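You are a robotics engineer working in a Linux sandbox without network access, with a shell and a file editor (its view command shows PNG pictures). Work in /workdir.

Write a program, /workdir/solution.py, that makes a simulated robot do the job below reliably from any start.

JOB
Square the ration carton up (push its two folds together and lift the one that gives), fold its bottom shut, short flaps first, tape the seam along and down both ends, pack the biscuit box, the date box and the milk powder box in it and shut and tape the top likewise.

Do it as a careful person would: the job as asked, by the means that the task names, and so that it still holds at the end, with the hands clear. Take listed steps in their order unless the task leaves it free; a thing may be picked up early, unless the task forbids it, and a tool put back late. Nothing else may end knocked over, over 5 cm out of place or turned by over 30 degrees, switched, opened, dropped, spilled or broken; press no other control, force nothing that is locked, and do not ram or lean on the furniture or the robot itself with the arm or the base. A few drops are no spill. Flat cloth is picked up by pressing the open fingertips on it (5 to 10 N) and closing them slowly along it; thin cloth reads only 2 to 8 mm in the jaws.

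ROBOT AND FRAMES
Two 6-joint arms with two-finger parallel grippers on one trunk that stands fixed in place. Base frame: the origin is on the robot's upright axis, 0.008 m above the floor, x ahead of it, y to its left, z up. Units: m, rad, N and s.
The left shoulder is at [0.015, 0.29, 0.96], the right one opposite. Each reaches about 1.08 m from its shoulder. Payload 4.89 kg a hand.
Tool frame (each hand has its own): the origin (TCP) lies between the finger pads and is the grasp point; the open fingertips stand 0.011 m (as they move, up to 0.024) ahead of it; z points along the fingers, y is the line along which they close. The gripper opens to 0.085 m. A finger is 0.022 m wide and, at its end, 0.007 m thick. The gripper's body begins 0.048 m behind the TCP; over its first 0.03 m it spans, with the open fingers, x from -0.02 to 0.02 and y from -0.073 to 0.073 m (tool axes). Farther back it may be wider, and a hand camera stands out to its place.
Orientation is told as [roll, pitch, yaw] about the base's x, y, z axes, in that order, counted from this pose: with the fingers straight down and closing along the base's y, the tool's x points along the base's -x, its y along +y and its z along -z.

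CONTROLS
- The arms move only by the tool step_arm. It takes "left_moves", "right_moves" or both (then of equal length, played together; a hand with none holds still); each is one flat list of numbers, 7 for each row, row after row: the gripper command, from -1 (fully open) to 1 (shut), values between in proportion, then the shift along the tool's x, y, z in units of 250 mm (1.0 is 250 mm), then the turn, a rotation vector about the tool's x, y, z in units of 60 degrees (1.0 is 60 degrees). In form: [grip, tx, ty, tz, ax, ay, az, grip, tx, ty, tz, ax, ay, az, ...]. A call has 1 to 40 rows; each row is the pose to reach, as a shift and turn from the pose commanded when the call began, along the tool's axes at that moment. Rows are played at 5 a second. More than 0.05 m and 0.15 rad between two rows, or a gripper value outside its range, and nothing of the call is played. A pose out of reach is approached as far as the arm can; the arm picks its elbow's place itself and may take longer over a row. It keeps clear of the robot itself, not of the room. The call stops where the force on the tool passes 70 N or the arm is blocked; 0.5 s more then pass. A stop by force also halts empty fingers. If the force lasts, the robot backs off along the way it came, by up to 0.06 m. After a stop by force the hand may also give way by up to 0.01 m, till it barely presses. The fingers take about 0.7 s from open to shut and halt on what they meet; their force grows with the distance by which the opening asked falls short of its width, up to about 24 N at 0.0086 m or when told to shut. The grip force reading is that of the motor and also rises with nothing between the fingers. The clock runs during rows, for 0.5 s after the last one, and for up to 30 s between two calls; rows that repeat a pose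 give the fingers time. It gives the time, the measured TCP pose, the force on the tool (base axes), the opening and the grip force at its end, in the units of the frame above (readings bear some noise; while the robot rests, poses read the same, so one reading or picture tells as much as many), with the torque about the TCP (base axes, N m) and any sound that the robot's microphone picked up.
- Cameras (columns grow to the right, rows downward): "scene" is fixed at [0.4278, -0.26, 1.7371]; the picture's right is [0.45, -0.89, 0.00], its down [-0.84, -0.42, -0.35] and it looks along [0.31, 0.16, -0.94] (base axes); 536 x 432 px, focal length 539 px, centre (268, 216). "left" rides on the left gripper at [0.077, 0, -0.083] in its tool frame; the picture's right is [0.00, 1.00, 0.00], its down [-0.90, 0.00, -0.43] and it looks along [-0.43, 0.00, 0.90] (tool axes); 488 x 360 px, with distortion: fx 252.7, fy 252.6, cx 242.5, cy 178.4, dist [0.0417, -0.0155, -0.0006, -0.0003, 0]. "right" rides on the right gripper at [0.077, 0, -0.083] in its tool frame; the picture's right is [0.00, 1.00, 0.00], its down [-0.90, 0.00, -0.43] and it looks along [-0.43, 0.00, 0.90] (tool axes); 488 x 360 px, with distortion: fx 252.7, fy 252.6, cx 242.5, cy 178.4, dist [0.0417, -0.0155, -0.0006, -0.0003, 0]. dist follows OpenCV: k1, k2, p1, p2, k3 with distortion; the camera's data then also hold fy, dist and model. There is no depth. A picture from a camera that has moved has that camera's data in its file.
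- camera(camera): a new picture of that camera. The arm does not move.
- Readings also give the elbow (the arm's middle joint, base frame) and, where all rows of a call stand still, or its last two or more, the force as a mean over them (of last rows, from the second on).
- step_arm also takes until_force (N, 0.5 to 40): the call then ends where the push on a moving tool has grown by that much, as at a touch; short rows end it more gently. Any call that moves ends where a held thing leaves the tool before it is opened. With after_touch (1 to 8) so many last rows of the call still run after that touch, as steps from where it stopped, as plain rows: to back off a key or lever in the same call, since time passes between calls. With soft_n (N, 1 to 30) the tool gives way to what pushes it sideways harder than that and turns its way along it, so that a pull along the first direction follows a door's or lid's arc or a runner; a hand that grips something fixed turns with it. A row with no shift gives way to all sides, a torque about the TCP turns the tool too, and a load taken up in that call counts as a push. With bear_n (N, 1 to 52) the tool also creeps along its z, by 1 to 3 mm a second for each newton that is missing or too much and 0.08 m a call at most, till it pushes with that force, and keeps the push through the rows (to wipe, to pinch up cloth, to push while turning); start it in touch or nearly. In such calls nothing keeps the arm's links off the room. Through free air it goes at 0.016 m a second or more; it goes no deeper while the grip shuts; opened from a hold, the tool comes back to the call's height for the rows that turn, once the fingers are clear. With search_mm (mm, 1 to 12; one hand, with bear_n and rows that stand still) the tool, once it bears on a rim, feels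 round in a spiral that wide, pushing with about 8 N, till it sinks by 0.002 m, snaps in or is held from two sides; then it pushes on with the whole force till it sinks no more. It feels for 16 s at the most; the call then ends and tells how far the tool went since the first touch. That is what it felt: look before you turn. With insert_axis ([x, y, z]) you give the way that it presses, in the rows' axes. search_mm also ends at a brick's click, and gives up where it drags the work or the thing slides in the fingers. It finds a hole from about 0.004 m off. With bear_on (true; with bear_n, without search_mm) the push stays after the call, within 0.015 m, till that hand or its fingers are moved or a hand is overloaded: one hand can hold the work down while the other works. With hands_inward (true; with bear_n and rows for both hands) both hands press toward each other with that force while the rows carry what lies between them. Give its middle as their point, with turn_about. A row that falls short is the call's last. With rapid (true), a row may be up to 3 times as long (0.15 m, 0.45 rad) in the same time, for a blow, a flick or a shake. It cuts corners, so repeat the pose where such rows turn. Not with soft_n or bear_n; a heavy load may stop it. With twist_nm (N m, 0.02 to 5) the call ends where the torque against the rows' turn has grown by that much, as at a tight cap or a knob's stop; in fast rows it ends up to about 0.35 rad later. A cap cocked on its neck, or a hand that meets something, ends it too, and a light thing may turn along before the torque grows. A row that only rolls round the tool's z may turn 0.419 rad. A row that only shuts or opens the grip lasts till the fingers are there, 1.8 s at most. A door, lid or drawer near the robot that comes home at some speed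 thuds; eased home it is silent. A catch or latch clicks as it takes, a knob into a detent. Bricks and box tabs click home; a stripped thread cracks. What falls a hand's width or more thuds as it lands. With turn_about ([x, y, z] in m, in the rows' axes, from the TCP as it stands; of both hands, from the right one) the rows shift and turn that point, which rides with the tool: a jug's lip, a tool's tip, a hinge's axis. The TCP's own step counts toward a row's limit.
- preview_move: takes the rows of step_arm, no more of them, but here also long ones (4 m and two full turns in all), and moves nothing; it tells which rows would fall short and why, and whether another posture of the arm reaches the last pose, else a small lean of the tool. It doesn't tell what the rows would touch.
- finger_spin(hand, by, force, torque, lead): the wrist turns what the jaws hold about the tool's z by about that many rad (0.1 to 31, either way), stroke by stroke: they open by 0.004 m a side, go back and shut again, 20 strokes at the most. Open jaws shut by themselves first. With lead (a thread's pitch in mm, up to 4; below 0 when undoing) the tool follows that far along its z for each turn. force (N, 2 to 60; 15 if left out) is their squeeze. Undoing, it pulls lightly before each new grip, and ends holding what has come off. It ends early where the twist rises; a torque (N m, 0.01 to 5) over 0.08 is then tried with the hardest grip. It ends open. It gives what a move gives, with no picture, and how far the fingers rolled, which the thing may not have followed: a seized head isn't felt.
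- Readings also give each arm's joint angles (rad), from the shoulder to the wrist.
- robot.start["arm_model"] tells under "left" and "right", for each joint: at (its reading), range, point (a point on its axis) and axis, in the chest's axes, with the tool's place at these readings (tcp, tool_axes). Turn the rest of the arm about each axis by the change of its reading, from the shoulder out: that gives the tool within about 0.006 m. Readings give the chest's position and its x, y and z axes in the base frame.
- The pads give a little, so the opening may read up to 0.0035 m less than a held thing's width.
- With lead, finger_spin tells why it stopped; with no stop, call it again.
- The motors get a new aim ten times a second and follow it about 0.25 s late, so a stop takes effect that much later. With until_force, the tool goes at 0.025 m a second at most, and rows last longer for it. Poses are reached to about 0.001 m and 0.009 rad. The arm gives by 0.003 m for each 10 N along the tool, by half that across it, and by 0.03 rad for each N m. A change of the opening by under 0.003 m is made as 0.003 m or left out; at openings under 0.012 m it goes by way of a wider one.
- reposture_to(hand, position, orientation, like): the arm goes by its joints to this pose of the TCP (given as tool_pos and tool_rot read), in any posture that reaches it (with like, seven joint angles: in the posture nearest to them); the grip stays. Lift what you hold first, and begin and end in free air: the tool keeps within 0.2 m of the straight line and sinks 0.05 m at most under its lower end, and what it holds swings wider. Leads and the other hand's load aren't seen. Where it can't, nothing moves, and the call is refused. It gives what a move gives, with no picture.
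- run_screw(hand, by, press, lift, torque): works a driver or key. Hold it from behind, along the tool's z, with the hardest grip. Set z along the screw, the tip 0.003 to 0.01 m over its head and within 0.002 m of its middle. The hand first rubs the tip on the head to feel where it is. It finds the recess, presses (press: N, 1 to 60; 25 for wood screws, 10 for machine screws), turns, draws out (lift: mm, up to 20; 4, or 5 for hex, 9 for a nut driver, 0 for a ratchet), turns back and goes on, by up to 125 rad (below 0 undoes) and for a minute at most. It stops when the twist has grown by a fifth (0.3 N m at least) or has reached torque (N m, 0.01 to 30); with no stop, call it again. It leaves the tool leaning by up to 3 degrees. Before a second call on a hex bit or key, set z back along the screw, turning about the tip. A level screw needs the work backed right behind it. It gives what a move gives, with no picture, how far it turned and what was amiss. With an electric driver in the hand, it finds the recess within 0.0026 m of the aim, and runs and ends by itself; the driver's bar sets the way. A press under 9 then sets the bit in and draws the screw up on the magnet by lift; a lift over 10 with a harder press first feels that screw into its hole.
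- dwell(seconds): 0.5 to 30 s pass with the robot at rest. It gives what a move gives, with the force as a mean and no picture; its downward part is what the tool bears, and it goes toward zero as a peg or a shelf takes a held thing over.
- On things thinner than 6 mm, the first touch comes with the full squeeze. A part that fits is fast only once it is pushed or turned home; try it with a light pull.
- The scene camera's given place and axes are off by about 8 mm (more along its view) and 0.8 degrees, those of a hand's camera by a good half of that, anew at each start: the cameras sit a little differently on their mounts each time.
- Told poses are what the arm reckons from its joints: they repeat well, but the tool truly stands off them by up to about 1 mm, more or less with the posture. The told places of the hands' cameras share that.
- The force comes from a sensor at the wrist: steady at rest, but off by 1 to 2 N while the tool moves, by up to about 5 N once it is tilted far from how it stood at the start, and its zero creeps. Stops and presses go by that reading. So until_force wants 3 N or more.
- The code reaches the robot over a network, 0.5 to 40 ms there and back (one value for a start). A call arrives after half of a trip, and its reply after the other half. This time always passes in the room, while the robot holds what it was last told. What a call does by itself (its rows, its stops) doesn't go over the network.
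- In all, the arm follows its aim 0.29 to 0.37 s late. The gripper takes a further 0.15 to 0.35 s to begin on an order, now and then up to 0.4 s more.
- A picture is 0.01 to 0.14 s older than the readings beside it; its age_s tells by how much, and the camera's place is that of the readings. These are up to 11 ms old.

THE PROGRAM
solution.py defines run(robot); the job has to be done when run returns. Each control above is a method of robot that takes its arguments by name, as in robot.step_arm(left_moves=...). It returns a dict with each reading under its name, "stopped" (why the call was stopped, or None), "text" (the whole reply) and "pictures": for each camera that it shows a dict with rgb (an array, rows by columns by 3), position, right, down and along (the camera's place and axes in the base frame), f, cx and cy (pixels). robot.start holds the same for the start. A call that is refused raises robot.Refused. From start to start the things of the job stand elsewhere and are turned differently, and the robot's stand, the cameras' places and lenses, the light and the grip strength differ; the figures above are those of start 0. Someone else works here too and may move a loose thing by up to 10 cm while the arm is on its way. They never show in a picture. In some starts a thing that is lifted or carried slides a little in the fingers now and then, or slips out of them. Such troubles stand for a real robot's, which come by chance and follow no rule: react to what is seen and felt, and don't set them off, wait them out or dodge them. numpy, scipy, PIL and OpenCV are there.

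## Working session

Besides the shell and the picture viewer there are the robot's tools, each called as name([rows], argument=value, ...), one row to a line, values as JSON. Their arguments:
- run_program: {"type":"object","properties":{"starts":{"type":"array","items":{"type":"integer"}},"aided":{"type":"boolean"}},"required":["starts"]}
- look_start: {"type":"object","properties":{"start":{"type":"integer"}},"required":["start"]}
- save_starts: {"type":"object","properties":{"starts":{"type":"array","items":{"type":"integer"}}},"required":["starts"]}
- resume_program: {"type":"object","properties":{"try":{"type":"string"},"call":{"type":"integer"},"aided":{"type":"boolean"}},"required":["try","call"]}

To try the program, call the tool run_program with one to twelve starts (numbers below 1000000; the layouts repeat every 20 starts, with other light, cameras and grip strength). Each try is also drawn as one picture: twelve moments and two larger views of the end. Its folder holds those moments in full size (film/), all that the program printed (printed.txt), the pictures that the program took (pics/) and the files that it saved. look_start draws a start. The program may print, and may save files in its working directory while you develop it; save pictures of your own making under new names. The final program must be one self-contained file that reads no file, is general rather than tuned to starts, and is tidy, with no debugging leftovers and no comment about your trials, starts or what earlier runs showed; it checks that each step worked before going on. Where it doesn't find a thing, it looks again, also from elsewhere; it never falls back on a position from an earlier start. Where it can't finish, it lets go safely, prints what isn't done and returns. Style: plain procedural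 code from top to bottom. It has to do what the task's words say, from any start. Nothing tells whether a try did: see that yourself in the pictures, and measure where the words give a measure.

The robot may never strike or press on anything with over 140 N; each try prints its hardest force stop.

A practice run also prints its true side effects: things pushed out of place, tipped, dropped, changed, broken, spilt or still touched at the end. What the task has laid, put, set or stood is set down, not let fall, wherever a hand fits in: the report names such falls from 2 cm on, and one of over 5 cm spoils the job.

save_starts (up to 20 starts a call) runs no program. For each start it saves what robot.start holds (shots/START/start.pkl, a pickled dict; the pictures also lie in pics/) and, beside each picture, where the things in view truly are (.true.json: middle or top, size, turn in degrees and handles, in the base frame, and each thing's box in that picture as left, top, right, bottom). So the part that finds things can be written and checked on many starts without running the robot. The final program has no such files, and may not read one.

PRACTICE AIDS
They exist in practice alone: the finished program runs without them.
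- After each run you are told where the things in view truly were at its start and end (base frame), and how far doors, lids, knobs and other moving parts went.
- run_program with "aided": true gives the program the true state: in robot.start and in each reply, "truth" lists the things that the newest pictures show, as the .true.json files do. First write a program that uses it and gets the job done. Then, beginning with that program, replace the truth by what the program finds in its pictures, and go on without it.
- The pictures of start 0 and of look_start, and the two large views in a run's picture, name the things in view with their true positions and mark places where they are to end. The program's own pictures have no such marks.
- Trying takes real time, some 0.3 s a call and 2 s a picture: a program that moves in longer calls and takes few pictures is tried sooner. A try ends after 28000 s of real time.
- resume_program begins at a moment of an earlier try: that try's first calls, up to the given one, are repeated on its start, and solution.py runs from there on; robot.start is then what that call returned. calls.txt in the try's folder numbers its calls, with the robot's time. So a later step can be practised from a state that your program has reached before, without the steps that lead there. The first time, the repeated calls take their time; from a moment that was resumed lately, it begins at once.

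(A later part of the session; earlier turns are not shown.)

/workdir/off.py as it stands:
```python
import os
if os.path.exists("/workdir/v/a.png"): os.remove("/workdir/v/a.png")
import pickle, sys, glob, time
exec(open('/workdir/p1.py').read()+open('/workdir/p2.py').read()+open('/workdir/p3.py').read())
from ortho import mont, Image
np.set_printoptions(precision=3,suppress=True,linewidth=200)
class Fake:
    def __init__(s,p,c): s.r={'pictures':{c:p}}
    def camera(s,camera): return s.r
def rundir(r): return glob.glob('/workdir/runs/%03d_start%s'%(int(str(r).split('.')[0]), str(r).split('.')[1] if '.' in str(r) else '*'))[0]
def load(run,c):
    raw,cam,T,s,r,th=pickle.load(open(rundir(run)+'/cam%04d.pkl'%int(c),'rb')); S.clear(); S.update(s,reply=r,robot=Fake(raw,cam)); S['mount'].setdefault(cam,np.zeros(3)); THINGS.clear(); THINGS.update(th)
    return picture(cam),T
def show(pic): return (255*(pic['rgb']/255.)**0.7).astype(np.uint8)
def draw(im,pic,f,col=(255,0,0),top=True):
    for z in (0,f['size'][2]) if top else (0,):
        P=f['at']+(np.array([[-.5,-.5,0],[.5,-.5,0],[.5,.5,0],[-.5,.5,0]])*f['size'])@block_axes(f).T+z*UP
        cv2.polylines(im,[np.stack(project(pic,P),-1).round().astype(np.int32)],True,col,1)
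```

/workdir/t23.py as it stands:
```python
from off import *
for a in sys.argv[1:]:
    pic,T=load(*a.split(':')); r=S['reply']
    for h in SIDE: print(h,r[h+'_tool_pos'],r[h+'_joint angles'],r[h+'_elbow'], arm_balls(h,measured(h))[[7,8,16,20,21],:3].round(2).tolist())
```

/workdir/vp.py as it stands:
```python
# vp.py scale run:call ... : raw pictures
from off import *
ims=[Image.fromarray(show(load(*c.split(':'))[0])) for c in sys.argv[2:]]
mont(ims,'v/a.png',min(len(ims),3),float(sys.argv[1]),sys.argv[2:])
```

```bash
cd /workdir && for s in 9 10 12 13; do echo "## $s"; grep -B4 -A6 "gun slipped" runs/052_start$s/log.txt | cut -c1-150; done; grep -B3 "met something" runs/052_start12/log.txt | cut -c1-250
```

```text
## 9
 599 taped (0.124, -0.03) (0.124, -0.053) 55 48 hold 46 0.002 calls 11
 600    ['heard: snap'] [-2.4, 0.7, -4.8]
 603 STOP stopped in row 14 (right hand): the held thing left the tool; the commanded pose is now the measured one
 603    ['heard: thud'] [-0.1, -0.4, 2.9]
 603 PRINT Trying again, since the tape gun slipped out of the fingers [('tape_seam', 1295), ('put_gun_back', 1017), ('go', 374), ('play', 275)] [[0.3
 605 grip {'right': 0.012} [(0.012, 0.1)]
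 609 see tape gun None  
 611 see tape gun None  
 613 see tape gun [ 0.767 -0.515] 143 h0.058 fit 0.40  
 615 see tape gun None  
 617 see tape gun [ 0.766 -0.515] 143 h0.058 fit 0.40  
## 10
 331 taped (0.124, -0.03) (0.124, -0.053) 55 48 hold 47 0.000 calls 10
 332    ['heard: snap'] [-0.1, 1.7, -5.3]
 334 STOP stopped in row 34 (right hand): the held thing left the tool; the commanded pose is now the measured one
 334    ['heard: thud'] [0.3, 2.2, -0.5]
 334 PRINT Trying again, since the tape gun slipped out of the fingers [('tape_seam', 1295), ('put_gun_back', 1017), ('go', 374), ('play', 275)] [[1.4
 336 grip {'right': 0.012} [(0.0119, 0.1)]
 339 see tape gun [ 0.79  -0.466] -48 h0.058 fit 0.38 ERR [ 1. -7.] mm -26.8 deg 
 341 see tape gun [ 0.791 -0.463] -47 h0.058 fit 0.36 ERR [ 0. -7.] mm -26.1 deg 
 343 see tape gun None  
 343 PRINT Trying again, since the tape gun seems to have been moved [('tape_seam', 1267), ('pick_gun', 1003), ('confirm', 826)] [[1.1, 0.0, -0.3], [-
 347 see tape gun [ 0.79 -0.46] -48 h0.058 fit 0.36 ERR [ 1. -8.] mm -26.3 deg 
## 12
 232 see tape gun [ 0.596 -0.679] 23 h0.058 fit 0.57 ERR [3. 1.] mm 0.4 deg 
 235 grip {'right': 0.0} [(0.0226, 19.4)]
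 237 STOP stopped in row 9 (right hand): the held thing left the tool; the commanded pose is now the measured one
 237    ['heard: thud'] [1.7, 0.0, 1.0]
 237 PRINT Trying again, since the tape gun slipped out of the fingers [('tape_seam', 1272), ('go', 374), ('play', 275)] [[-2.2, -0.1, 7.8], [1.7, 0.0
 239 grip {'right': 0.012} [(0.0121, 0.1)]
 242 see tape gun None  
 244 see tape gun None  
 246 see tape gun [ 0.555 -0.676] 159 h0.058 fit 0.41  
 248 see tape gun None  
 250 see tape gun [ 0.552 -0.676] 160 h0.058 fit 0.42  
## 13
 489 see tape gun [ 0.414 -0.657] 23 h0.058 fit 0.83 ERR [3. 1.] mm 1.2 deg 
 491 see tape gun [ 0.414 -0.658] 23 h0.058 fit 0.58 ERR [2. 0.] mm 0.8 deg 
 494 grip {'right': 0.0} [(0.0221, 27.5)]
 495 STOP stopped in row 6 (right hand): the held thing left the tool; the commanded pose is now the measured one
 495 PRINT Trying again, since the tape gun slipped out of the fingers [('tape_seam', 1267), ('pick_gun', 1011), ('nudge', 293), ('move', 288), ('play
 497 grip {'right': 0.012} [(0.012, 0.1)]
 500 see tape gun [ 0.411 -0.675] 11 h0.058 fit 0.84 ERR [3. 0.] mm 0.2 deg 
 502 see tape gun [ 0.41  -0.676] 11 h0.058 fit 0.59 ERR [2. 0.] mm -0.1 deg 
 505 grip {'right': 0.0} [(0.0221, 28.0)]
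 512 press left 23.2/24 went 9.3 calls 3 [0.407 0.015 0.858]
 520    ['heard: rip'] [5.4, -2.8, -4.6]
  56 grip {'left': np.float64(0.061)} [(0.0612, 0.1)]
  59 see date box [0.459 0.134] -119 h0.032 fit 0.83 ERR [ 1. -1.] mm -0.5 deg 
  61 see date box [0.46  0.135] -118 h0.032 fit 0.84 ERR [-0. -1.] mm 0.0 deg 
  63 PRINT Trying again, since the fingers met something on their way [('park_box', 970), ('pick_box', 927), ('approach', 297), ('require', 222)] [[0.2, -0.4, 1.0], [0.1, -0.4, 0.2]]
```

```bash
cd /workdir && python3 vp.py 0.9 52.9:604 52.10:335 52.12:238 52.9:609 52.10:341 52.12:242; python3 t23.py 52.9:604 52.10:335 52.12:238 52.13:496 49.7:279 | grep right | cut -c1-110; for d in runs/05[02]*; do echo $d $(grep "grip {'right': 0.0}" $d/log.txt | sed 's/.*, \(.*\))]/\1/' | tr '\n' ' ') $(grep -c slipped $d/log.txt); done
```

```text
right [0.7587, -0.5442, 0.8599] [-0.508, 0.654, 0.0, 1.988, 3.398, 1.159, 2.735] [0.2899, -0.5402, 1.2971] [[0
right [0.6929, -0.5403, 1.1009] [-0.693, 0.161, 0.0, 1.759, 2.098, 0.747, 1.492] [0.1169, -0.4582, 1.3789] [[0
right [0.5734, -0.6707, 1.0156] [-1.026, 0.096, 0.0, 2.025, 2.154, 0.757, 1.428] [0.0869, -0.4512, 1.3829] [[0
right [0.3743, -0.6924, 0.8426] [-1.527, 0.143, 0.0, 2.477, 2.244, 0.803, 1.058] [0.07, -0.4799, 1.3809] [[0.2
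right [0.4462, -0.4763, 0.9938] [-0.611, -0.424, 0.0, 2.393, 2.251, 1.4, 2.578] [-0.079, -0.3139, 1.3468] [[-0
runs/050_start1 0
runs/050_start2 38.4 38.7 1
runs/050_start3 26.6 26.6 0
runs/050_start4 24.1 23.2 0
runs/050_start6 40.7 40.7 0
runs/050_start8 0
runs/052_start10 34.3 1
runs/052_start12 19.4 1
runs/052_start13 28.0 27.5 28.0 1
runs/052_start14 31.3 31.2 1
runs/052_start15 41.6 42.1 0
runs/052_start9 36.5 36.6 1
```

View /workdir/v/a.png

```text
The path /workdir/v/a.png does not exist. Please provide a valid path.
```

```bash
cd /workdir && ls && wc -l p1.py p2.py p3.py dev.py && cat p1.py
```

```text
__pycache__
dev.py
e.py
e1.py
e10.py
e11.py
e12.py
e13.py
e14.py
e2.py
e3.py
e4.py
e5.py
e6.py
e7.py
e8.py
e9.py
ed.py
fake.py
fk.sh
keep.py
last.sh
lg.sh
lib0.py
log.txt
mk.sh
mont.py
off.py
ortho.py
p1.py
p2.py
p3.py
pics
probe.py
runs
shots
sl.sh
solution.py
start0
t1.py
t10.py
t11.py
t12.py
t13.py
t14.py
t15.py
t16.py
t17.py
t18.py
t19.py
t2.py
t20.py
t21.py
t22.py
t23.py
t3.py
t4.py
t5.py
t6.py
t7.py
t8.py
t9.py
v
vc.py
vp.py
  569 p1.py
  214 p2.py
  575 p3.py
   95 dev.py
 1453 total
"""Square the ration carton up, shut and tape its bottom, pack three boxes, shut and tape its top.

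A pose is a pair (TCP position, matrix of the tool's axes). A thing on the table is a block:
a dict of its foot's middle 'at', the level direction 'axis' of its length, and its 'size'.
"""
import collections
import contextlib
import itertools
import re

import cv2
import numpy as np
from scipy.spatial.transform import Rotation

UP = np.array([0.0, 0.0, 1.0])
SIDE = {'left': -1.0, 'right': 1.0}
JOINT_RANGE = np.array([[-2.967, 2.967], [-1.658, 1.954], [0.2, 2.85], [-1.151, 4.764], [0.2, 2.94], [-3.054, 3.054]])
CAMERA_ON_TOOL = np.array([0.077, 0.0, -0.083])
ROUGH_TABLE_HEIGHT = 0.74
REAR_LIMIT = -0.21  # furniture may stand right behind the robot

# The carton: half lengths between its walls, and its outline in each way that it stands.
HALF_LENGTH, HALF_WIDTH, HALF_BOARD = 0.122, 0.087, 0.002
FLAT = (0.414, 0.272, 0.008)
TUBE = (0.248, 0.268, 0.177)
BOTTOM_OPEN = (0.248, 0.178, 0.271)
BOTTOM_SHUT = (0.248, 0.178, 0.189)
ON_END = (0.186, 0.178, 0.247)
TOP_OPEN = (0.248, 0.178, 0.187)
TOP_SHUT = (0.248, 0.178, 0.106)
BOXES = {'biscuit box': (0.12, 0.05, 0.036), 'date box': (0.09, 0.054, 0.032), 'milk powder box': (0.11, 0.052, 0.04)}
LEAFLET = (0.42, 0.193, 0.265)

# The tape gun's axes: toward its roller, toward its roll, along the roll's axle. Places count from the roller.
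GUN_SIZE = (0.307, 0.125, 0.058)
GUN_MIDDLE = np.array([-0.1415, 0.0505, -0.029])
GUN_HUB = np.array([-0.1065, 0.0595, 0.025])
GUN_HANDLE = np.array([-0.232, 0.033, 0.0])
GUN_GRIP = np.array([-0.192, 0.033, 0.003])
GUN_UPRIGHT, GUN_LEANING = -5, 55
GUN_SAGS_TO = 32

S = {}
THINGS = {}


# ---------------------------------------------------------------- geometry

def unit(v):
    return np.asarray(v, float) / np.linalg.norm(v)


def level(v):
    return unit([v[0], v[1], 0.0])


def turn(axis, degrees):
    return Rotation.from_rotvec(unit(axis) * np.radians(degrees)).as_matrix()


def heading(degrees):
    return np.array([np.cos(np.radians(degrees)), np.sin(np.radians(degrees)), 0.0])


def leftward(v):
    return np.array([-v[1], v[0], 0.0])


def angle_from(a, b):
    return np.degrees(np.arctan2(leftward(a) @ b, a @ b))


def lean(toward, degrees):
    """Straight down, leant toward a level direction."""
    return -UP * np.cos(np.radians(degrees)) + level(toward) * np.sin(np.radians(degrees))


def frame(z, y):
    z = unit(z)
    y = unit(y - z * (y @ z))
    return np.column_stack([np.cross(y, z), y, z])


def placed(point, axes, local):
    """The pose that puts this point of the tool at a point of the room."""
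    return point - axes @ np.array(local, float), axes


def shifted(pose, by):
    return pose[0] + by, pose[1]


def resting(point, axes, normal, opening=0.0):
    """The pose with the fingertips just touching a plane, their middle over the point."""
    n = np.abs(axes.T @ normal)
    return placed(point + normal * (0.011 * n[0] + (opening / 2 + 0.007) * n[1]), axes, [0, 0, 0.024])


def block(at, axis, size):
    return {'at': np.array([at[0], at[1], S['table']]), 'axis': axis, 'size': size}


def block_axes(thing):
    return np.column_stack([thing['axis'], leftward(thing['axis']), UP])


def footprint(thing):
    grid = np.array(list(itertools.product(np.linspace(-0.5, 0.5, 9), np.linspace(-0.5, 0.5, 7), [0])))
    return thing['at'] + (grid * thing['size']) @ block_axes(thing).T


def distance(points, thing):
    """How far points lie outside a block; below zero inside it. The leaflet's face leans back from its foot."""
    local = (points - thing['at']) @ block_axes(thing)
    length, width, height = thing['size']
    beyond = np.stack([abs(local[..., 0]) - length / 2, abs(local[..., 1]) - width / 2, local[..., 2] - height], -1)
    outside = np.linalg.norm(np.maximum(beyond, 0), axis=-1) + np.minimum(beyond.max(-1), 0)
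    if thing['size'] == LEAFLET:
        return np.maximum(outside, 0.5 * local[..., 2] - 0.866 * (local[..., 1] + width / 2))
    return outside


def obstacles(*left_out):
    return [thing for name, thing in THINGS.items() if name not in (*left_out, *S['load'].values())]


def gun_hold(slant, slide=0.0):
    """The tool's pose in the axes of the gun that it holds."""
    return GUN_GRIP + [slide, 0, 0], frame(lean(heading(0), slant), heading(-90))


def on_held_gun(points, pose, hold):
    """Where points of the gun are in the room."""
    return pose[0] + (points - hold[0]) @ hold[1] @ pose[1].T


# ---------------------------------------------------------------- the arms' reach and bulk

def other(hand):
    return 'left' if hand == 'right' else 'right'


def shoulder(hand):
    return np.array([0.06, -0.42 * SIDE[hand], 0.96])


def joints(hand, pose):
    """The joint angles for a pose in the arm's usual posture, or None."""
    side, z = SIDE[hand], pose[1][:, 2]
    wrist = pose[0] - 0.242 * z - shoulder(hand)
    radius = np.hypot(wrist[0], wrist[1])
    if radius < 0.16:
        return None
    swing = np.arctan2(wrist[1], wrist[0]) - side * np.arcsin(0.134 / radius)
    ahead = heading(np.degrees(swing))
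    link = unit(np.cross(z, leftward(ahead)))
    out, up = (wrist - 0.1 * link) @ ahead, wrist[2] - 0.1 * link[2]
    cosine = (out ** 2 + up ** 2 - 0.425 ** 2 - 0.392 ** 2) / (2 * 0.425 * 0.392)
    if abs(cosine) > 1:
        return None
    elbow = np.arccos(cosine)
    lift = np.arctan2(out, up) - np.arctan2(0.392 * np.sin(elbow), 0.425 + 0.392 * cosine)
    bend = (lift + elbow + np.arctan2(link[2], link @ ahead) + 1.33) % (2 * np.pi) - 1.33
    tilt = np.arccos(np.clip(side * z @ leftward(ahead), -1, 1))
    roll = side * np.arctan2(np.cross(-link, pose[1][:, 0]) @ z, -link @ pose[1][:, 0])
    return np.array([side * swing, lift, elbow, bend, tilt, roll])


def balls(a, b, radius, count):
    return np.column_stack([np.linspace(a, b, count), np.full(count, radius)])


def arm_balls(hand, pose, load=None):
    """The arm, and the fingers or their load if named, as rows of x, y, z, radius; None out of reach."""
    q = joints(hand, pose)
    if q is None:
        return None
    p, (x, y, z) = pose[0], pose[1].T
    ahead = heading(np.degrees(SIDE[hand] * q[0]))
    aside = SIDE[hand] * leftward(ahead)
    elbow = shoulder(hand) + 0.425 * (np.sin(q[1]) * ahead + np.cos(q[1]) * UP)
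    forearm = elbow + 0.392 * (np.sin(q[1] + q[2]) * ahead + np.cos(q[1] + q[2]) * UP)
    camera = p + pose[1] @ CAMERA_ON_TOOL
    parts = [balls(shoulder(hand) + 0.138 * aside, elbow + 0.138 * aside, 0.055, 8), balls(elbow, forearm, 0.042, 9),
             balls(forearm - 0.013 * aside, forearm + 0.134 * aside, 0.046, 4),
             balls(p - 0.262 * z, p - 0.11 * z, 0.046, 5),
             balls(p - 0.055 * z - 0.05 * y, p - 0.055 * z + 0.05 * y, 0.022, 4), balls(camera, camera, 0.02, 1)]
    if load:
        parts.append(balls(p + 0.005 * z - 0.04 * y, p + 0.005 * z + 0.04 * y, 0.015, 4))
    if load in BOXES:
        parts.append(balls(p - 0.04 * x, p + 0.04 * x, 0.035, 3))
    if load == 'tape gun':
        places = on_held_gun(np.array([[0, 0, 0], [-0.28, 0.033, 0], GUN_HUB * [1, 1, 0]]), pose, S['hold'])
        parts += [balls(places[0], places[1], 0.028, 8), balls(places[2], places[2], 0.062, 1)]
    return np.vstack(parts)


def arms_apart(a, b):
    """The gap between two arms. The robot keeps a wider berth around their upper links."""
    gaps = np.linalg.norm(a[:, None, :3] - b[None, :, :3], axis=2) - a[:, None, 3] - b[None, :, 3]
    return min(gaps.min() + 0.01, gaps[:8].min() - 0.025, gaps[:, :8].min() - 0.025)


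def room(hand, pose, load=None, others=(), other_arm=None):
    """The arm's least distance from its joints' limits, itself, the table, the robot's stand and mast and the others."""
    arm = arm_balls(hand, pose, load)
    if arm is None:
        return -1.0
    points, q = arm[:, :3], joints(hand, pose)
    gaps = [points[:, 2] - S['table'], points[:, 0] - REAR_LIMIT, np.maximum(points[:, 0] - 0.18, points[:, 2] - 0.82),
            np.hypot(points[:, 0] + 0.13, points[:, 1]) - 0.08, *(distance(points, thing) for thing in others)]
    from_pillar = np.linalg.norm(np.maximum(points[16] - shoulder(hand), [-1, -1, 0])) - 0.157
    least = min((np.min(gaps, axis=0) - arm[:, 3]).min(), from_pillar, arms_apart(arm[:8], arm[21:31]) - 0.017,
                0.1 * q[2] ** 2, 0.3 * min(*(q - JOINT_RANGE[:, 0]), *(JOINT_RANGE[:, 1] - q)))
    return least if other_arm is None else min(least, arms_apart(arm, other_arm))


# ---------------------------------------------------------------- moving

def require(condition, trouble):
    if not condition:
        raise RuntimeError(trouble)


def measured(hand):
    reply = S['reply']
    axes = Rotation.from_euler('xyz', reply[hand + '_tool_rot']).as_matrix() @ np.diag([-1.0, 1.0, -1.0])
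    return np.array(reply[hand + '_tool_pos']), axes


def tare(*hands):
    for hand in hands:
        S['zero'][hand] = np.array(S['reply'][hand + '_wrist_force'])


def push(ways):
    """How hard the hands push along their ways, over their last reading in free air."""
    return np.mean([(S['zero'][hand] - S['reply'][hand + '_wrist_force']) @ way for hand, way in ways.items()])


def rows(hand, poses):
    start, axes = S[hand]
    numbers = []
    for position, orientation in poses:
        numbers += [1 - 2 * S['opening'][hand] / 0.085, *(axes.T @ (position - start) / 0.25),
                    *(Rotation.from_matrix(axes.T @ orientation).as_rotvec() / np.radians(60))]
    return [float(number) for number in numbers]


def play(paths, until_force=None):
    """Move each hand through its list of poses. Tells whether a touch ended the move."""
    options = {'until_force': until_force} if until_force else {}
    done = 0
    while done < len(next(iter(paths.values()))):
        part = {hand: poses[done:done + 40] for hand, poses in paths.items()}
        reply = S['reply'] = S['robot'].step_arm(**{hand + '_moves': rows(hand, part[hand]) for hand in part}, **options)
        S['heard'].update(re.findall(r'\w+', ' '.join(re.findall(r'heard: (.*)', reply['text']))))
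        stop = reply['stopped']
        for hand in SIDE:
            if stop or hand + ' hand out of reach' in reply['text']:
                S[hand] = measured(hand)
            elif hand in part:
                S[hand] = part[hand][-1]
        if not stop:
            require(all(np.linalg.norm(S[h][0] - part[h][-1][0]) < 0.01 for h in part), 'a pose was out of reach')
            done += 40
        elif 'left the tool' in stop:
            done += max(int(re.search(r'row (\d+)', stop).group(1)) - 2, 0)
        else:
            require(until_force and 'limit' not in stop and 'blocked' not in stop, stop)
            return True
        for hand, load in S['load'].items():
            if load and not holding(hand):
                S['load'][hand] = None
                raise RuntimeError('the %s slipped out of the fingers' % load)
    return False


def holding(hand):
    width, force = S['reply'][hand + '_grip_width'], S['reply'][hand + '_gripper_force']
    return force > 2 if S['opening'][hand] > 0 else width > 0.0015


def move(goals, step=0.04, until_force=None):
    """Move each hand straight to its pose, by at most this step a row."""
    turns = {hand: Rotation.from_matrix(S[hand][1].T @ goal[1]).as_rotvec() for hand, goal in goals.items()}
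    count = 1 + int(max(max(np.linalg.norm(goals[h][0] - S[h][0]) / step, np.linalg.norm(turns[h]) / 0.13) for h in goals))
    return play({h: [(S[h][0] + (goals[h][0] - S[h][0]) * t, S[h][1] @ Rotation.from_rotvec(turns[h] * t).as_matrix())
                     for t in np.arange(1, count + 1) / count] for h in goals}, until_force)


def nudge(shifts, step=0.04, until_force=None):
    return move({hand: shifted(S[hand], by) for hand, by in shifts.items()}, step, until_force)


def approach(goals):
    require(not move(goals, 0.005, 7), 'the fingers met something on their way')


def grip(openings):
    S['opening'].update(openings)
    play({hand: [S[hand]] for hand in openings})


def touch_down(hand, depth, force=4):
    return nudge({hand: -depth * UP}, 0.002, force)


def press(ways, force, reach=0.025):
    """Creep the hands along their ways till they push with this force."""
    gone = 0.0
    for _ in range(25):
        missing = force - push(ways)
        if abs(missing) < 0.7 + 0.06 * force:
            return
        step = np.clip(missing * 0.00035, -0.005, 0.005)
        gone += step
        require(abs(gone) < reach, 'a hand did not find the surface that it was to press on')
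        nudge({hand: way * step for hand, way in ways.items()}, 0.002)


def leg(hand, start, goal):
    """Poses on a straight line, with the last joint rolling evenly within its range."""
    ends = joints(hand, start), joints(hand, goal)
    if ends[0] is None or ends[1] is None:
        return None
    pivot = np.cross(start[1][:, 2], goal[1][:, 2]) + 1e-9
    tilt = np.arctan2(np.linalg.norm(pivot), start[1][:, 2] @ goal[1][:, 2])
    spin = tilt + abs(ends[1][5] - ends[0][5]) + abs(ends[1][0] - ends[0][0])
    count = 1 + int(max(np.linalg.norm(goal[0] - start[0]) / 0.035, spin / 0.11))
    poses = [start]
    for t in np.arange(1, count + 1) / count:
        position, axes = start[0] + (goal[0] - start[0]) * t, turn(pivot, np.degrees(tilt) * t) @ start[1]
        q = joints(hand, (position, axes))
        if q is None:
            return None
        axes = axes @ turn(UP, np.degrees(SIDE[hand] * (ends[0][5] + (ends[1][5] - ends[0][5]) * t - q[5])))
        if Rotation.from_matrix(poses[-1][1].T @ axes).magnitude() > 0.148:
            return None
        poses.append((position, axes))
    return poses[1:]


def home(hand):
    return np.array([0.42, -0.05 - 0.5 * SIDE[hand], 1.2]), frame(-UP, heading(90))


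def surroundings(hand):
    idle = other(hand)
    return S['load'][hand] or 'fingers', obstacles(), arm_balls(idle, S[idle], S['load'][idle] or 'fingers')


def go(hand, goal):
    """Travel through free air, by the first of some routes that keeps clear of everything."""
    start, around = S[hand], surroundings(hand)
    wanted = min(0.03, room(hand, start, *around), room(hand, goal, *around)) - 0.004
    routes = [[]]
    for back, height in itertools.product((0, 0.06, -0.08), S['table'] + np.array([0.16, 0.26, 0.36, 0.46, 0.56])):
        a, b = (shifted(pose, max(height - pose[0][2], 0.01) * UP + back * level(shoulder(hand) - pose[0])) for pose in (start, goal))
        routes += [[a], [b], [a, b]]
    detours = home(hand), shifted(home(hand), [0.15, 0.25 * SIDE[hand], 0])
    routes += [route[:1] + [detour] + route[1:] for detour in detours for route in routes]
    best, best_room = None, min(wanted, 0.0) - 0.004
    for route in routes:
        legs = [leg(hand, a, b) for a, b in zip([start] + route, route + [goal])]
        if all(legs):
            path = sum(legs, [])
            least = min(room(hand, pose, *around) for pose in path)
            if least > best_room:
                best, best_room = path, least
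            if least >= wanted:
                break
    require(best, 'no clear way for the %s hand' % hand)
    play({hand: best + [goal]})
    if np.linalg.norm(measured(hand)[0] - goal[0]) > 0.0015:
        S[hand] = measured(hand)[0], goal[1]
        move({hand: goal})


def go_home(*hands):
    for hand in hands:
        if np.linalg.norm(S[hand][0] - home(hand)[0]) > 0.01:
            go(hand, home(hand))


# ---------------------------------------------------------------- seeing

def picture(camera):
    """A new picture, with its brightness and its tint (log red over green, green over blue) freed of the cast."""
    pic = dict(S['robot'].camera(camera=camera)['pictures'][camera])
    pic['position'] = pic['position'] + (measured(camera)[1] if camera in SIDE else np.eye(3)) @ S['mount'][camera]
    logs = np.log(cv2.GaussianBlur(pic['rgb'].astype(np.float32), (0, 0), 0.8) + 8)
    tint = logs[..., :2] - logs[..., 1:]
    if camera not in S['cast']:
        lit = tint[(pic['rgb'].max(2) > 50) & (pic['rgb'].max(2) < 245)]
        S['cast'][camera] = np.zeros(2)
        for spread in (0.25, 0.12, 0.08):
            S['cast'][camera] = np.median(lit[np.linalg.norm(lit - S['cast'][camera], axis=1) < spread], axis=0)
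    pic['tint'], pic['light'] = tint - S['cast'][camera], logs[..., 0].copy()
    return pic


def project(pic, points):
    d = points - pic['position']
    depth = np.maximum(d @ pic['along'], 1e-3)
    x, y = d @ pic['right'] / depth, d @ pic['down'] / depth
    if 'dist' in pic:
        k1, k2, p1, p2, k3 = pic['dist']
        r2 = np.minimum(x * x + y * y, 2.5)
        radial = 1 + r2 * (k1 + r2 * (k2 + r2 * k3))
        x, y = x * radial + 2 * p1 * x * y + p2 * (r2 + 2 * x * x), y * radial + p1 * (r2 + 2 * y * y) + 2 * p2 * x * y
    return pic['f'] * x + pic['cx'], pic.get('fy', pic['f']) * y + pic['cy']


def sample(pic, image, points, outside=0.0):
    """The image's values where a two-way array of points shows in the picture."""
    u, v = (np.clip(w, -9, 9999).astype(np.float32) for w in project(pic, points))
    return cv2.remap(image.astype(np.float32), u, v, cv2.INTER_LINEAR, borderValue=outside)


def plane(middle, axis, half, cell):
    """A level grid of points; its columns run along the axis."""
    marks = np.arange(-int(half / cell), int(half / cell) + 1) * cell
    return middle + marks[None, :, None] * axis + marks[:, None, None] * leftward(axis)


def colour(pic, name):
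    """Where the picture has a thing's colour, from 0 to 1. A box's white label counts as the box."""
    a, b = pic['tint'][..., 0], pic['tint'][..., 1]
    if name == 'carton':
        return np.clip((a + b - 0.16) / 0.2, 0, 1) * ((b < 2.8 * a) & (b > 0.6 * a))
    if name == 'tape gun':
        return (a > 0.25) & (b < 0.45 * a)
    mask = {'biscuit box': (b > 0.42) & (b > 3 * abs(a)), 'date box': (a < -0.15) & (b > 0.1),
            'milk powder box': (a < -0.12) & (b < -0.2) & (b < 0.45 * a - 0.1)}[name].astype(np.uint8)
    mask = cv2.morphologyEx(mask, cv2.MORPH_CLOSE, np.ones((5, 5), np.uint8))
    for contour in cv2.findContours(mask, cv2.RETR_EXTERNAL, cv2.CHAIN_APPROX_SIMPLE)[0]:
        cv2.fillConvexPoly(mask, cv2.convexHull(contour), 1)
    return mask


def ring_contrast(cover, length, width, ring):
    """At each cell, the cover just inside a rectangle about it less the cover just outside. Sizes are in cells."""
    shapes = [(2 * round(length / 2) + 1 + 2 * more, 2 * round(width / 2) + 1 + 2 * more) for more in (-ring, 0, ring)]
    sums = [cv2.boxFilter(cover, -1, shape, normalize=False, borderType=cv2.BORDER_CONSTANT) for shape in shapes]
    areas = np.prod(shapes, axis=1)
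    return (sums[1] - sums[0]) / (areas[1] - areas[0]) - (sums[2] - sums[1]) / (areas[2] - areas[1])


def fit_outline(pic, mask, guess, reach, spread, heights):
    """The block near the guess whose outline at these heights fits the mask best, with a 'fit' from 0 to 1."""
    length, width, _ = guess['size']
    coarse = min(width / 10, 0.008)
    best = guess
    for ring, within, angles, slacks in ((2, reach, np.arange(-spread, spread + 1, 5), [0]),
                                         (10, 2 * coarse, np.arange(-4, 4.1, 0.5) if spread else [0], range(-6, 7, 2))):
        around, best, cell = best, {'fit': -np.inf}, 2 * coarse / ring
        for angle in angles:
            axis = turn(UP, angle) @ around['axis']
            points = plane(block(around['at'], axis, None)['at'], axis, within + length / 2 + 4 * coarse, cell)
            cover = np.min([sample(pic, mask, points + height * UP, 0.5) for height in heights], axis=0)
            cover = cv2.GaussianBlur(cover, (0, 0), 0.2 * ring)
            beyond = np.linalg.norm((points - around['at'])[..., :2], axis=-1) > within
            for slack in slacks:
                fit = ring_contrast(cover, length / cell + slack, width / cell + slack, ring) - beyond
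                peak = np.unravel_index(fit.argmax(), fit.shape)
                if fit[peak] > best['fit']:
                    best = dict(block(points[peak], axis, guess['size']), fit=fit[peak])
    return best


def see_gun(pic, near, reach):
    """The gun, from the red hub of its roll and its red handle."""
    mask, height = colour(pic, 'tape gun'), GUN_HUB[2] - GUN_MIDDLE[2]
    hub = fit_outline(pic, mask, block(near, heading(0), (0.068, 0.068, height)), reach, 0, [height])
    angles = np.arange(0, 360, 0.5)
    grid = GUN_HANDLE - GUN_HUB + list(itertools.product(np.linspace(-0.04, 0.05, 10), np.linspace(-0.014, 0.014, 9), [0]))
    cover = sample(pic, mask, np.array([hub['at'] + height * UP + grid @ turn(UP, a).T for a in angles])).mean(1)
    weights = np.maximum(cover - 0.5 * cover.max(), 1e-9) * (np.cos(np.radians(angles - angles[cover.argmax()])) > 0.9)
    gun = block(hub['at'], unit(weights @ [heading(a) for a in angles]), GUN_SIZE)
    gun['at'] += block_axes(gun) @ ((GUN_MIDDLE - GUN_HUB) * [1, 1, 0])
    return dict(gun, fit=min(hub['fit'] + 0.1, cover.max()))


def see_hold(pic):
    """How the gun has swung and slid in the fingers, from the rim of its red hub."""
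    mask = cv2.GaussianBlur(colour(pic, 'tape gun').astype(np.float32), (0, 0), 2)
    rings = GUN_HUB + np.multiply.outer([0.0337, 0.0367], [heading(angle) for angle in range(0, 360, 6)])
    pose = measured('right')

    def fit(hold):
        covers = (sample(pic, mask, on_held_gun(rings + [0, aside, 0], pose, hold), 0.5) for aside in np.arange(-8, 9) / 1000)
        return max(np.mean(inner - outer) for inner, outer in covers)

    best = max(itertools.starmap(gun_hold, itertools.product(range(10, 70), np.arange(-20, 21, 2) / 1000)), key=fit)
    return best if fit(best) > 0.2 else None


def see_leaflet(pic, carton):
    """The leaflet behind the carton, from its two rows of four brown drawings on blank paper."""
    columns, lines = np.array([-0.153, -0.051, 0.051, 0.153]), np.array([0.22, 0.635])
    drawings = [*itertools.product([*(columns - 0.028), *(columns + 0.028)], lines),
                *itertools.product(columns, [*(lines - 0.075), *(lines + 0.075)])]
    paper = [*itertools.product(columns, [0.04, 0.42, 0.85]), *itertools.product([-0.25, -0.21, -0.102, 0, 0.102, 0.21, 0.25], lines)]
    mask = np.clip(pic['tint'].min(2) / 0.15, 0, 1)
    cv2.fillConvexPoly(mask, cv2.convexHull(np.column_stack(project(pic, footprint(carton))).astype(np.int32)), 0)
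    mask = cv2.GaussianBlur(mask, (0, 0), 2)
    feet = plane(carton['at'] + 0.3 * leftward(carton['axis']), carton['axis'], 0.25, 0.005)
    best = {'fit': -np.inf}
    for angle in np.arange(-40, 41, 1.5):
        axis = turn(UP, angle) @ carton['axis']
        slope = 0.15 * leftward(axis) + LEAFLET[2] * UP
        brown, blank = (np.mean([sample(pic, mask, feet + x * axis + v * slope) for x, v in spots], axis=0)
                        for spots in (drawings, paper))
        fit = 1.3 * (brown - blank)
        if fit.max() > best['fit']:
            foot = feet[np.unravel_index(fit.argmax(), fit.shape)]
            best = dict(block(foot + LEAFLET[1] / 2 * leftward(axis), axis, LEAFLET), fit=fit.max())
    return best


def see(pic, name, guess, reach):
    """The thing as this picture shows it within reach of the guess, or None."""
    height = guess['size'][2]
    if name == 'tape gun':
        found = see_gun(pic, guess['at'], reach + 0.04)
    elif name == 'leaflet':
        found = see_leaflet(pic, THINGS['carton'])
    elif name == 'carton':
        found = fit_outline(pic, colour(pic, name), guess, reach, 60 if guess['size'] == FLAT else 40, [height])
    else:
        found = fit_outline(pic, colour(pic, name), dict(guess, size=BOXES[name]), reach, 90, [0, BOXES[name][2]])
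    on_table = 'table top' not in S or distance(found['at'], S['table top']) < 0.05
    return found if found['fit'] > 0.35 and on_table else None


def edge_lengths(pic, points):
    """For each row of a grid on the table, over how many cells a straight edge runs along it and is in view."""
    light = sample(pic, pic['light'], points)
    shown = cv2.erode(sample(pic, np.ones_like(pic['light']), points), np.ones((5, 5))) > 0.99
    across, along = (cv2.blur(cv2.Sobel(light, -1, *order), (9, 1)) / 8 for order in ((0, 1), (1, 0)))
    sharp = abs(across) > 1.6 * cv2.blur(abs(across), (1, 11)) + 0.004
    edge = cv2.dilate((sharp & (abs(across) > 3 * abs(along))).astype(np.uint8), np.ones((2, 1)))
    return (edge * shown).sum(1), shown.sum(1)


def see_table(pics):
    """The table's top as a block: out from the things on it to the first long edge, or as far as it is in view."""
    cell, half = 0.004, 0.9
    leaflet = THINGS['leaflet']
    middle = (THINGS['carton']['at'] + leaflet['at']) / 2
    places = np.array([thing['at'] for thing in THINGS.values()]) - middle

    def edge(out, width):
        first = (places @ out).max() + 0.02
        marks = np.arange(first, half, cell)
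        points = middle + marks[:, None, None] * out + np.arange(-width, width, cell)[None, :, None] * leftward(out)
        lengths = np.array([edge_lengths(pic, points) for pic in pics])
        share = (lengths[:, 0] / np.maximum(lengths[:, 1], 0.3 / cell)).max(0)
        ends = (share > max(0.55, 0.8 * share.max())) | (lengths[:, 1].max(0) < 0.15 / cell) | (marks == marks[-1])
        return share.max(), marks[ends.argmax()]

    turns = [turn(UP, angle) @ leaflet['axis'] for angle in np.arange(-16, 16.1, 0.4)]
    right = max(turns, key=lambda axis: edge(-leftward(axis), 0.45)[0] + edge(leftward(axis), 0.6)[0])
    back = leftward(right)
    to_right, to_left, to_back, to_front = (edge(*way)[1] for way in ((right, 0.25), (-right, 0.25), (back, 0.6), (-back, 0.45)))
    to_back = min(to_back, (footprint(leaflet) @ back).max() - middle @ back)
    centre = middle + right * (to_right - to_left) / 2 + back * (to_back - to_front) / 2
    return block(centre, right, (to_right + to_left, to_back + to_front, 1.0))
```

```bash
cd /workdir && cat p2.py
```

```text
# ---------------------------------------------------------------- the poses of the job

def viewpoint(hand, thing, axes=None):
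    """The hand's camera straight over the thing, or as near to that as the arm reaches, its rows along one of the axes."""
    length, width, height = thing['size']
    eye = thing['at'] + (height + 0.2 + 0.58 * max(width, 0.65 * length)) * UP
    for back in np.arange(0, 0.3, 0.02):
        poses = [placed(eye + back * level(shoulder(hand) - eye), frame(lean(leftward(y), 17), y), CAMERA_ON_TOOL)
                 for y in axes or (thing['axis'], -thing['axis'])]
        poses = [pose for pose in poses if room(hand, pose, *surroundings(hand)) > 0.015]
        if poses:
            return min(poses, key=lambda pose: abs(joints(hand, pose)[5]))
    raise RuntimeError('the %s hand cannot get its camera over the place' % hand)


def flat_pose(hand, flat, out, height, tilt=0):
    """The fingertips' inner edges this far out from the flat carton's middle."""
    outward = SIDE[hand] * flat['axis']
    return placed(flat['at'] + out * outward + height * UP, frame(lean(-outward, tilt), -leftward(outward)), [-0.011, 0, 0.022])


def fold_pose(hand, flat, angle, push=0.0):
    """The left fingers at the fold that stays; the right ones at the fold that rises, then on the wall under it."""
    if hand == 'left':
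        return flat_pose(hand, flat, FLAT[0] / 2 - push, 0.0015, np.interp(angle, [35, 70], [0, 20]))
    out = np.interp(angle, [90, 100], [0.17, 0.15]) * np.cos(np.radians(angle))
    height = np.interp(angle, [50, 90], [0.17, 0.155]) * np.sin(np.radians(angle)) - np.interp(angle, [90, 135], [0.006, 0])
    return flat_pose(hand, flat, FLAT[0] / 2 - 0.17 + out - push, height)


def pin_pose(flat, out, height):
    """The left fingers in the carton's near mouth, over the flap that lies on the table."""
    inward = leftward(flat['axis'])
    point = flat['at'] - 0.035 * flat['axis'] - out * inward + height * UP
    return placed(point, frame(lean(inward, np.interp(out, [0.12, 0.16], [45, 25])), -flat['axis']), [0.011, 0, 0.022])


def roll_pose(hand, middle, across, half, angle):
    """The fingertips on a wall, half a span from the carton's middle, turned about the line between the hands."""
    outward = SIDE[hand] * across
    axes = turn(across, angle) @ frame(lean(-outward, 40), -leftward(outward))
    return placed(middle + half * outward, axes, [-0.011, 0, 0.019])


def rim(carton):
    """The middle between the creases of the upper short flaps."""
    return carton['at'] + (0.184 if carton['size'] in (BOTTOM_OPEN, BOTTOM_SHUT) else 0.101) * UP


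def carry_pose(hand, carton, lift):
    """The fingers around an upright short flap. A standing carton's axis points to the left hand's end."""
    return rim(carton) - SIDE[hand] * HALF_LENGTH * carton['axis'] + (0.068 + lift) * UP, frame(-UP, carton['axis'])


def flap_point(hinge, out, angle, radius, gap):
    """A point over the outer face of a flap that is folded in by this angle, and that face's normal."""
    folding = turn(leftward(out), -angle)
    return hinge + folding @ (radius * UP + (HALF_BOARD + gap) * out), folding @ out


def flap_pose(carton, flap, angle, gap=0.0):
    """The fingers on one of the four flaps, or pinching the near corner of the right one."""
    near, right = carton['axis'], leftward(carton['axis'])
    short, long = rim(carton), rim(carton) + 2 * HALF_BOARD * UP
    if flap == 'near':
        point, normal = flap_point(short + HALF_LENGTH * near, near, angle, np.interp(angle, [0, 90], [0.06, 0.04]), gap)
        return resting(point, frame(lean(-near, np.interp(angle, [0, 70], [15, 45])), -right), normal)
    if flap == 'far':
        radius = np.interp(angle, [40, 90], [0.068, 0.0795])
        point, _ = flap_point(short - HALF_LENGTH * near - 0.011 * right, -near, angle, radius, gap)
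        return placed(point, frame(lean(right, 10), near), [-0.011, -0.0425, 0.011])
    if flap == 'right':
        point, normal = flap_point(long + HALF_WIDTH * right - 0.03 * near, right, angle, 0.06, gap)
        return resting(point, frame(lean(-right, 30), near), normal)
    if flap == 'left':
        radius = np.interp(angle, [40, 90], [0.07, 0.062])
        point, _ = flap_point(long - HALF_WIDTH * right + 0.055 * near, -right, angle, radius, gap)
        return placed(point, frame(lean(-near, 20), -right), [0.011, 0.025, 0.021])
    point, _ = flap_point(long + HALF_WIDTH * right + 0.105 * near, right, angle, 0.075, -HALF_BOARD)
    return placed(point, turn(near, angle) @ frame(lean(-near, 40), -right), [0, 0, gap])


def steady_pose(carton, gap):
    """The left fingers on the shut carton, beside the seam."""
    near, right = carton['axis'], leftward(carton['axis'])
    return resting(rim(carton) + (0.006 + gap) * UP - 0.06 * right + 0.03 * near, frame(lean(right, 40), near), UP)


def gun_pose(roller, axes, hold):
    return roller + axes @ hold[0], axes @ hold[1]


def tape_pose(carton, along, height, tilt):
    """The gun's roller this far from the middle of the seam, its handle tilted toward the near end."""
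    near = carton['axis']
    forward, axle = lean(-near, tilt), leftward(near)
    axes = np.column_stack([forward, np.cross(axle, forward), axle])
    return gun_pose(rim(carton) + along * near + (0.006 + height) * UP, axes, S['hold'])


def box_pose(box, tilt, lift):
    """The fingers across a box, a little past its middle, so that it hangs centred under the hand's bulk."""
    point = box['at'] + 0.01 * box['axis'] + (box['size'][2] - 0.008 + lift) * UP
    return point, frame(lean(box['axis'], tilt), leftward(box['axis']))


def berth(carton, size, along):
    """A box lying across the floor of the carton."""
    across = leftward(carton['axis'])
    return {'at': carton['at'] + along * carton['axis'] + 0.008 * across + 0.008 * UP, 'axis': across, 'size': size}


# ---------------------------------------------------------------- choosing places

def grown(thing, by_length, by_width):
    length, width, height = thing['size']
    return dict(thing, size=(length + 2 * by_length, width + 2 * by_width, height))


def clearances(thing, others=(), overhang=0.0):
    """How far a thing stands from the table's edges, the leaflet, the tape gun and each of the others."""
    points = footprint(thing)
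    yield overhang - distance(points, S['table top']).max()
    for neighbour in (THINGS['leaflet'], grown(THINGS['tape gun'], 0.02, 0.02), *others):
        yield distance(points, neighbour).min()


def exceed(gaps, margin):
    return all(gap > margin for gap in gaps)


def offset(a, b):
    """How far the ends of a carton have to go from one place to the other."""
    return np.linalg.norm(a['at'] - b['at']) + 0.2 * np.linalg.norm(a['axis'] - b['axis'])


def between(a, b, share):
    axis = turn(UP, share * angle_from(a['axis'], b['axis'])) @ a['axis']
    return block(a['at'] + share * (b['at'] - a['at']), axis, a['size'])


def places_near(thing, step, reach, angles):
    """Places around a thing, the nearest first."""
    marks = np.arange(-reach, reach + step / 2, step)
    axes = [turn(UP, angle) @ thing['axis'] for angle in angles]
    places = [block(thing['at'] + [x, y, 0], axis, thing['size']) for x, y, axis in itertools.product(marks, marks, axes)]
    return sorted(places, key=lambda place: offset(place, thing))


def squaring_poses(flat):
    """The tightest moments from squaring to carrying: the left pose, the right pose and the right hand's load."""
    tube = block(flat['at'] - HALF_WIDTH * flat['axis'], -flat['axis'], BOTTOM_OPEN)
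    for angle in (3, 90, 145):
        yield pin_pose(flat, 0.12, 0.02), fold_pose('right', flat, angle), None
    yield pin_pose(flat, 0.14, 0.033), home('right'), None
    yield pin_pose(flat, 0.165, 0.06), home('right'), None
    yield fold_pose('left', flat, 3), fold_pose('right', flat, 3), None
    for height, angle in ((0.089, 40), (0.136, -50), (0.21, -50)):
        yield *(roll_pose(hand, tube['at'] + height * UP, flat['axis'], 0.16, angle) for hand in SIDE), None
    yield *(carry_pose(hand, tube, 0.07) for hand in SIDE), None


def closing_poses(site):
    """The same for shutting, taping, turning over and packing."""
    for size in (TOP_OPEN, BOTTOM_OPEN):
        carton = dict(site, size=size)
        for height in (-0.053, 0.05):
            yield flap_pose(carton, 'left', 90), tape_pose(carton, -0.149, height, GUN_UPRIGHT), 'tape gun'
        yield flap_pose(carton, 'left', 90), tape_pose(carton, -0.01, 0.012, GUN_UPRIGHT), None
        yield steady_pose(carton, 0), tape_pose(carton, 0.145, -0.05, GUN_LEANING), None
        yield steady_pose(carton, 0), tape_pose(carton, 0.145, 0.012, GUN_UPRIGHT), None
        yield flap_pose(carton, 'near', 0, 0.02), flap_pose(carton, 'far', 0, 0.02), 'fingers'
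        yield flap_pose(carton, 'corner', 0, 0.06), flap_pose(carton, 'far', 90), None
        yield flap_pose(carton, 'corner', 62, 0.06), flap_pose(carton, 'right', 62), None
        yield flap_pose(carton, 'left', 30), flap_pose(carton, 'right', 90), None
        yield *(carry_pose(hand, carton, 0.07) for hand in SIDE), None
    for height, angle in ((0.124, 40), (0.054, -50), (0.21, -50)):
        yield *(roll_pose(hand, site['at'] + height * UP, leftward(site['axis']), 0.13, angle) for hand in SIDE), None
    yield box_pose(berth(site, BOXES['date box'], -0.04), 0, 0), home('right'), None


def site_gaps(site, poses):
    """The gaps that are left around the carton and the arms at a site."""
    fixed = obstacles('carton', *BOXES)
    yield from clearances(site, overhang=0.01)
    for left, right, load in poses(site):
        yield room('left', left, None, fixed)
        yield room('right', right, load, fixed, arm_balls('left', left))
    if site['size'] == FLAT:
        links = arm_balls('left', pin_pose(site, 0.12, 0.004))[:21]
        yield (distance(links[:, :3], dict(site, size=(FLAT[0], *TUBE[1:]))) - links[:, 3]).min()


def low_parts(site, poses):
    """The patches of the table where the hands come lower than a box is high."""
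    parts = np.vstack([arm_balls(hand, pose, load if hand == 'right' and load else 'fingers')
                       for *pair, load in poses(site) for hand, pose in zip(SIDE, pair)])
    return [block(part, site['axis'], (2 * part[3] + 0.01, 2 * part[3] + 0.01, 1.0))
            for part in parts if part[2] - part[3] < S['table'] + 0.055]


def find_site(wish, poses):
    """The place nearest to the wish that leaves ample room for these poses, or else the one that leaves most."""
    best, margin = wish, -0.03
    for step, reach, angles in ((0.02, 0.3, range(-30, 31, 10)), (0.005, 0.03, range(-8, 9, 2))):
        for site in places_near(best, step, reach, angles):
            if exceed(site_gaps(site, poses), margin + 0.001):
                best, margin = site, min(site_gaps(site, poses))
                if margin > 0.022:
                    return best
    require(margin > -0.005, 'there is no room on the table to work on the carton')
    return best
```

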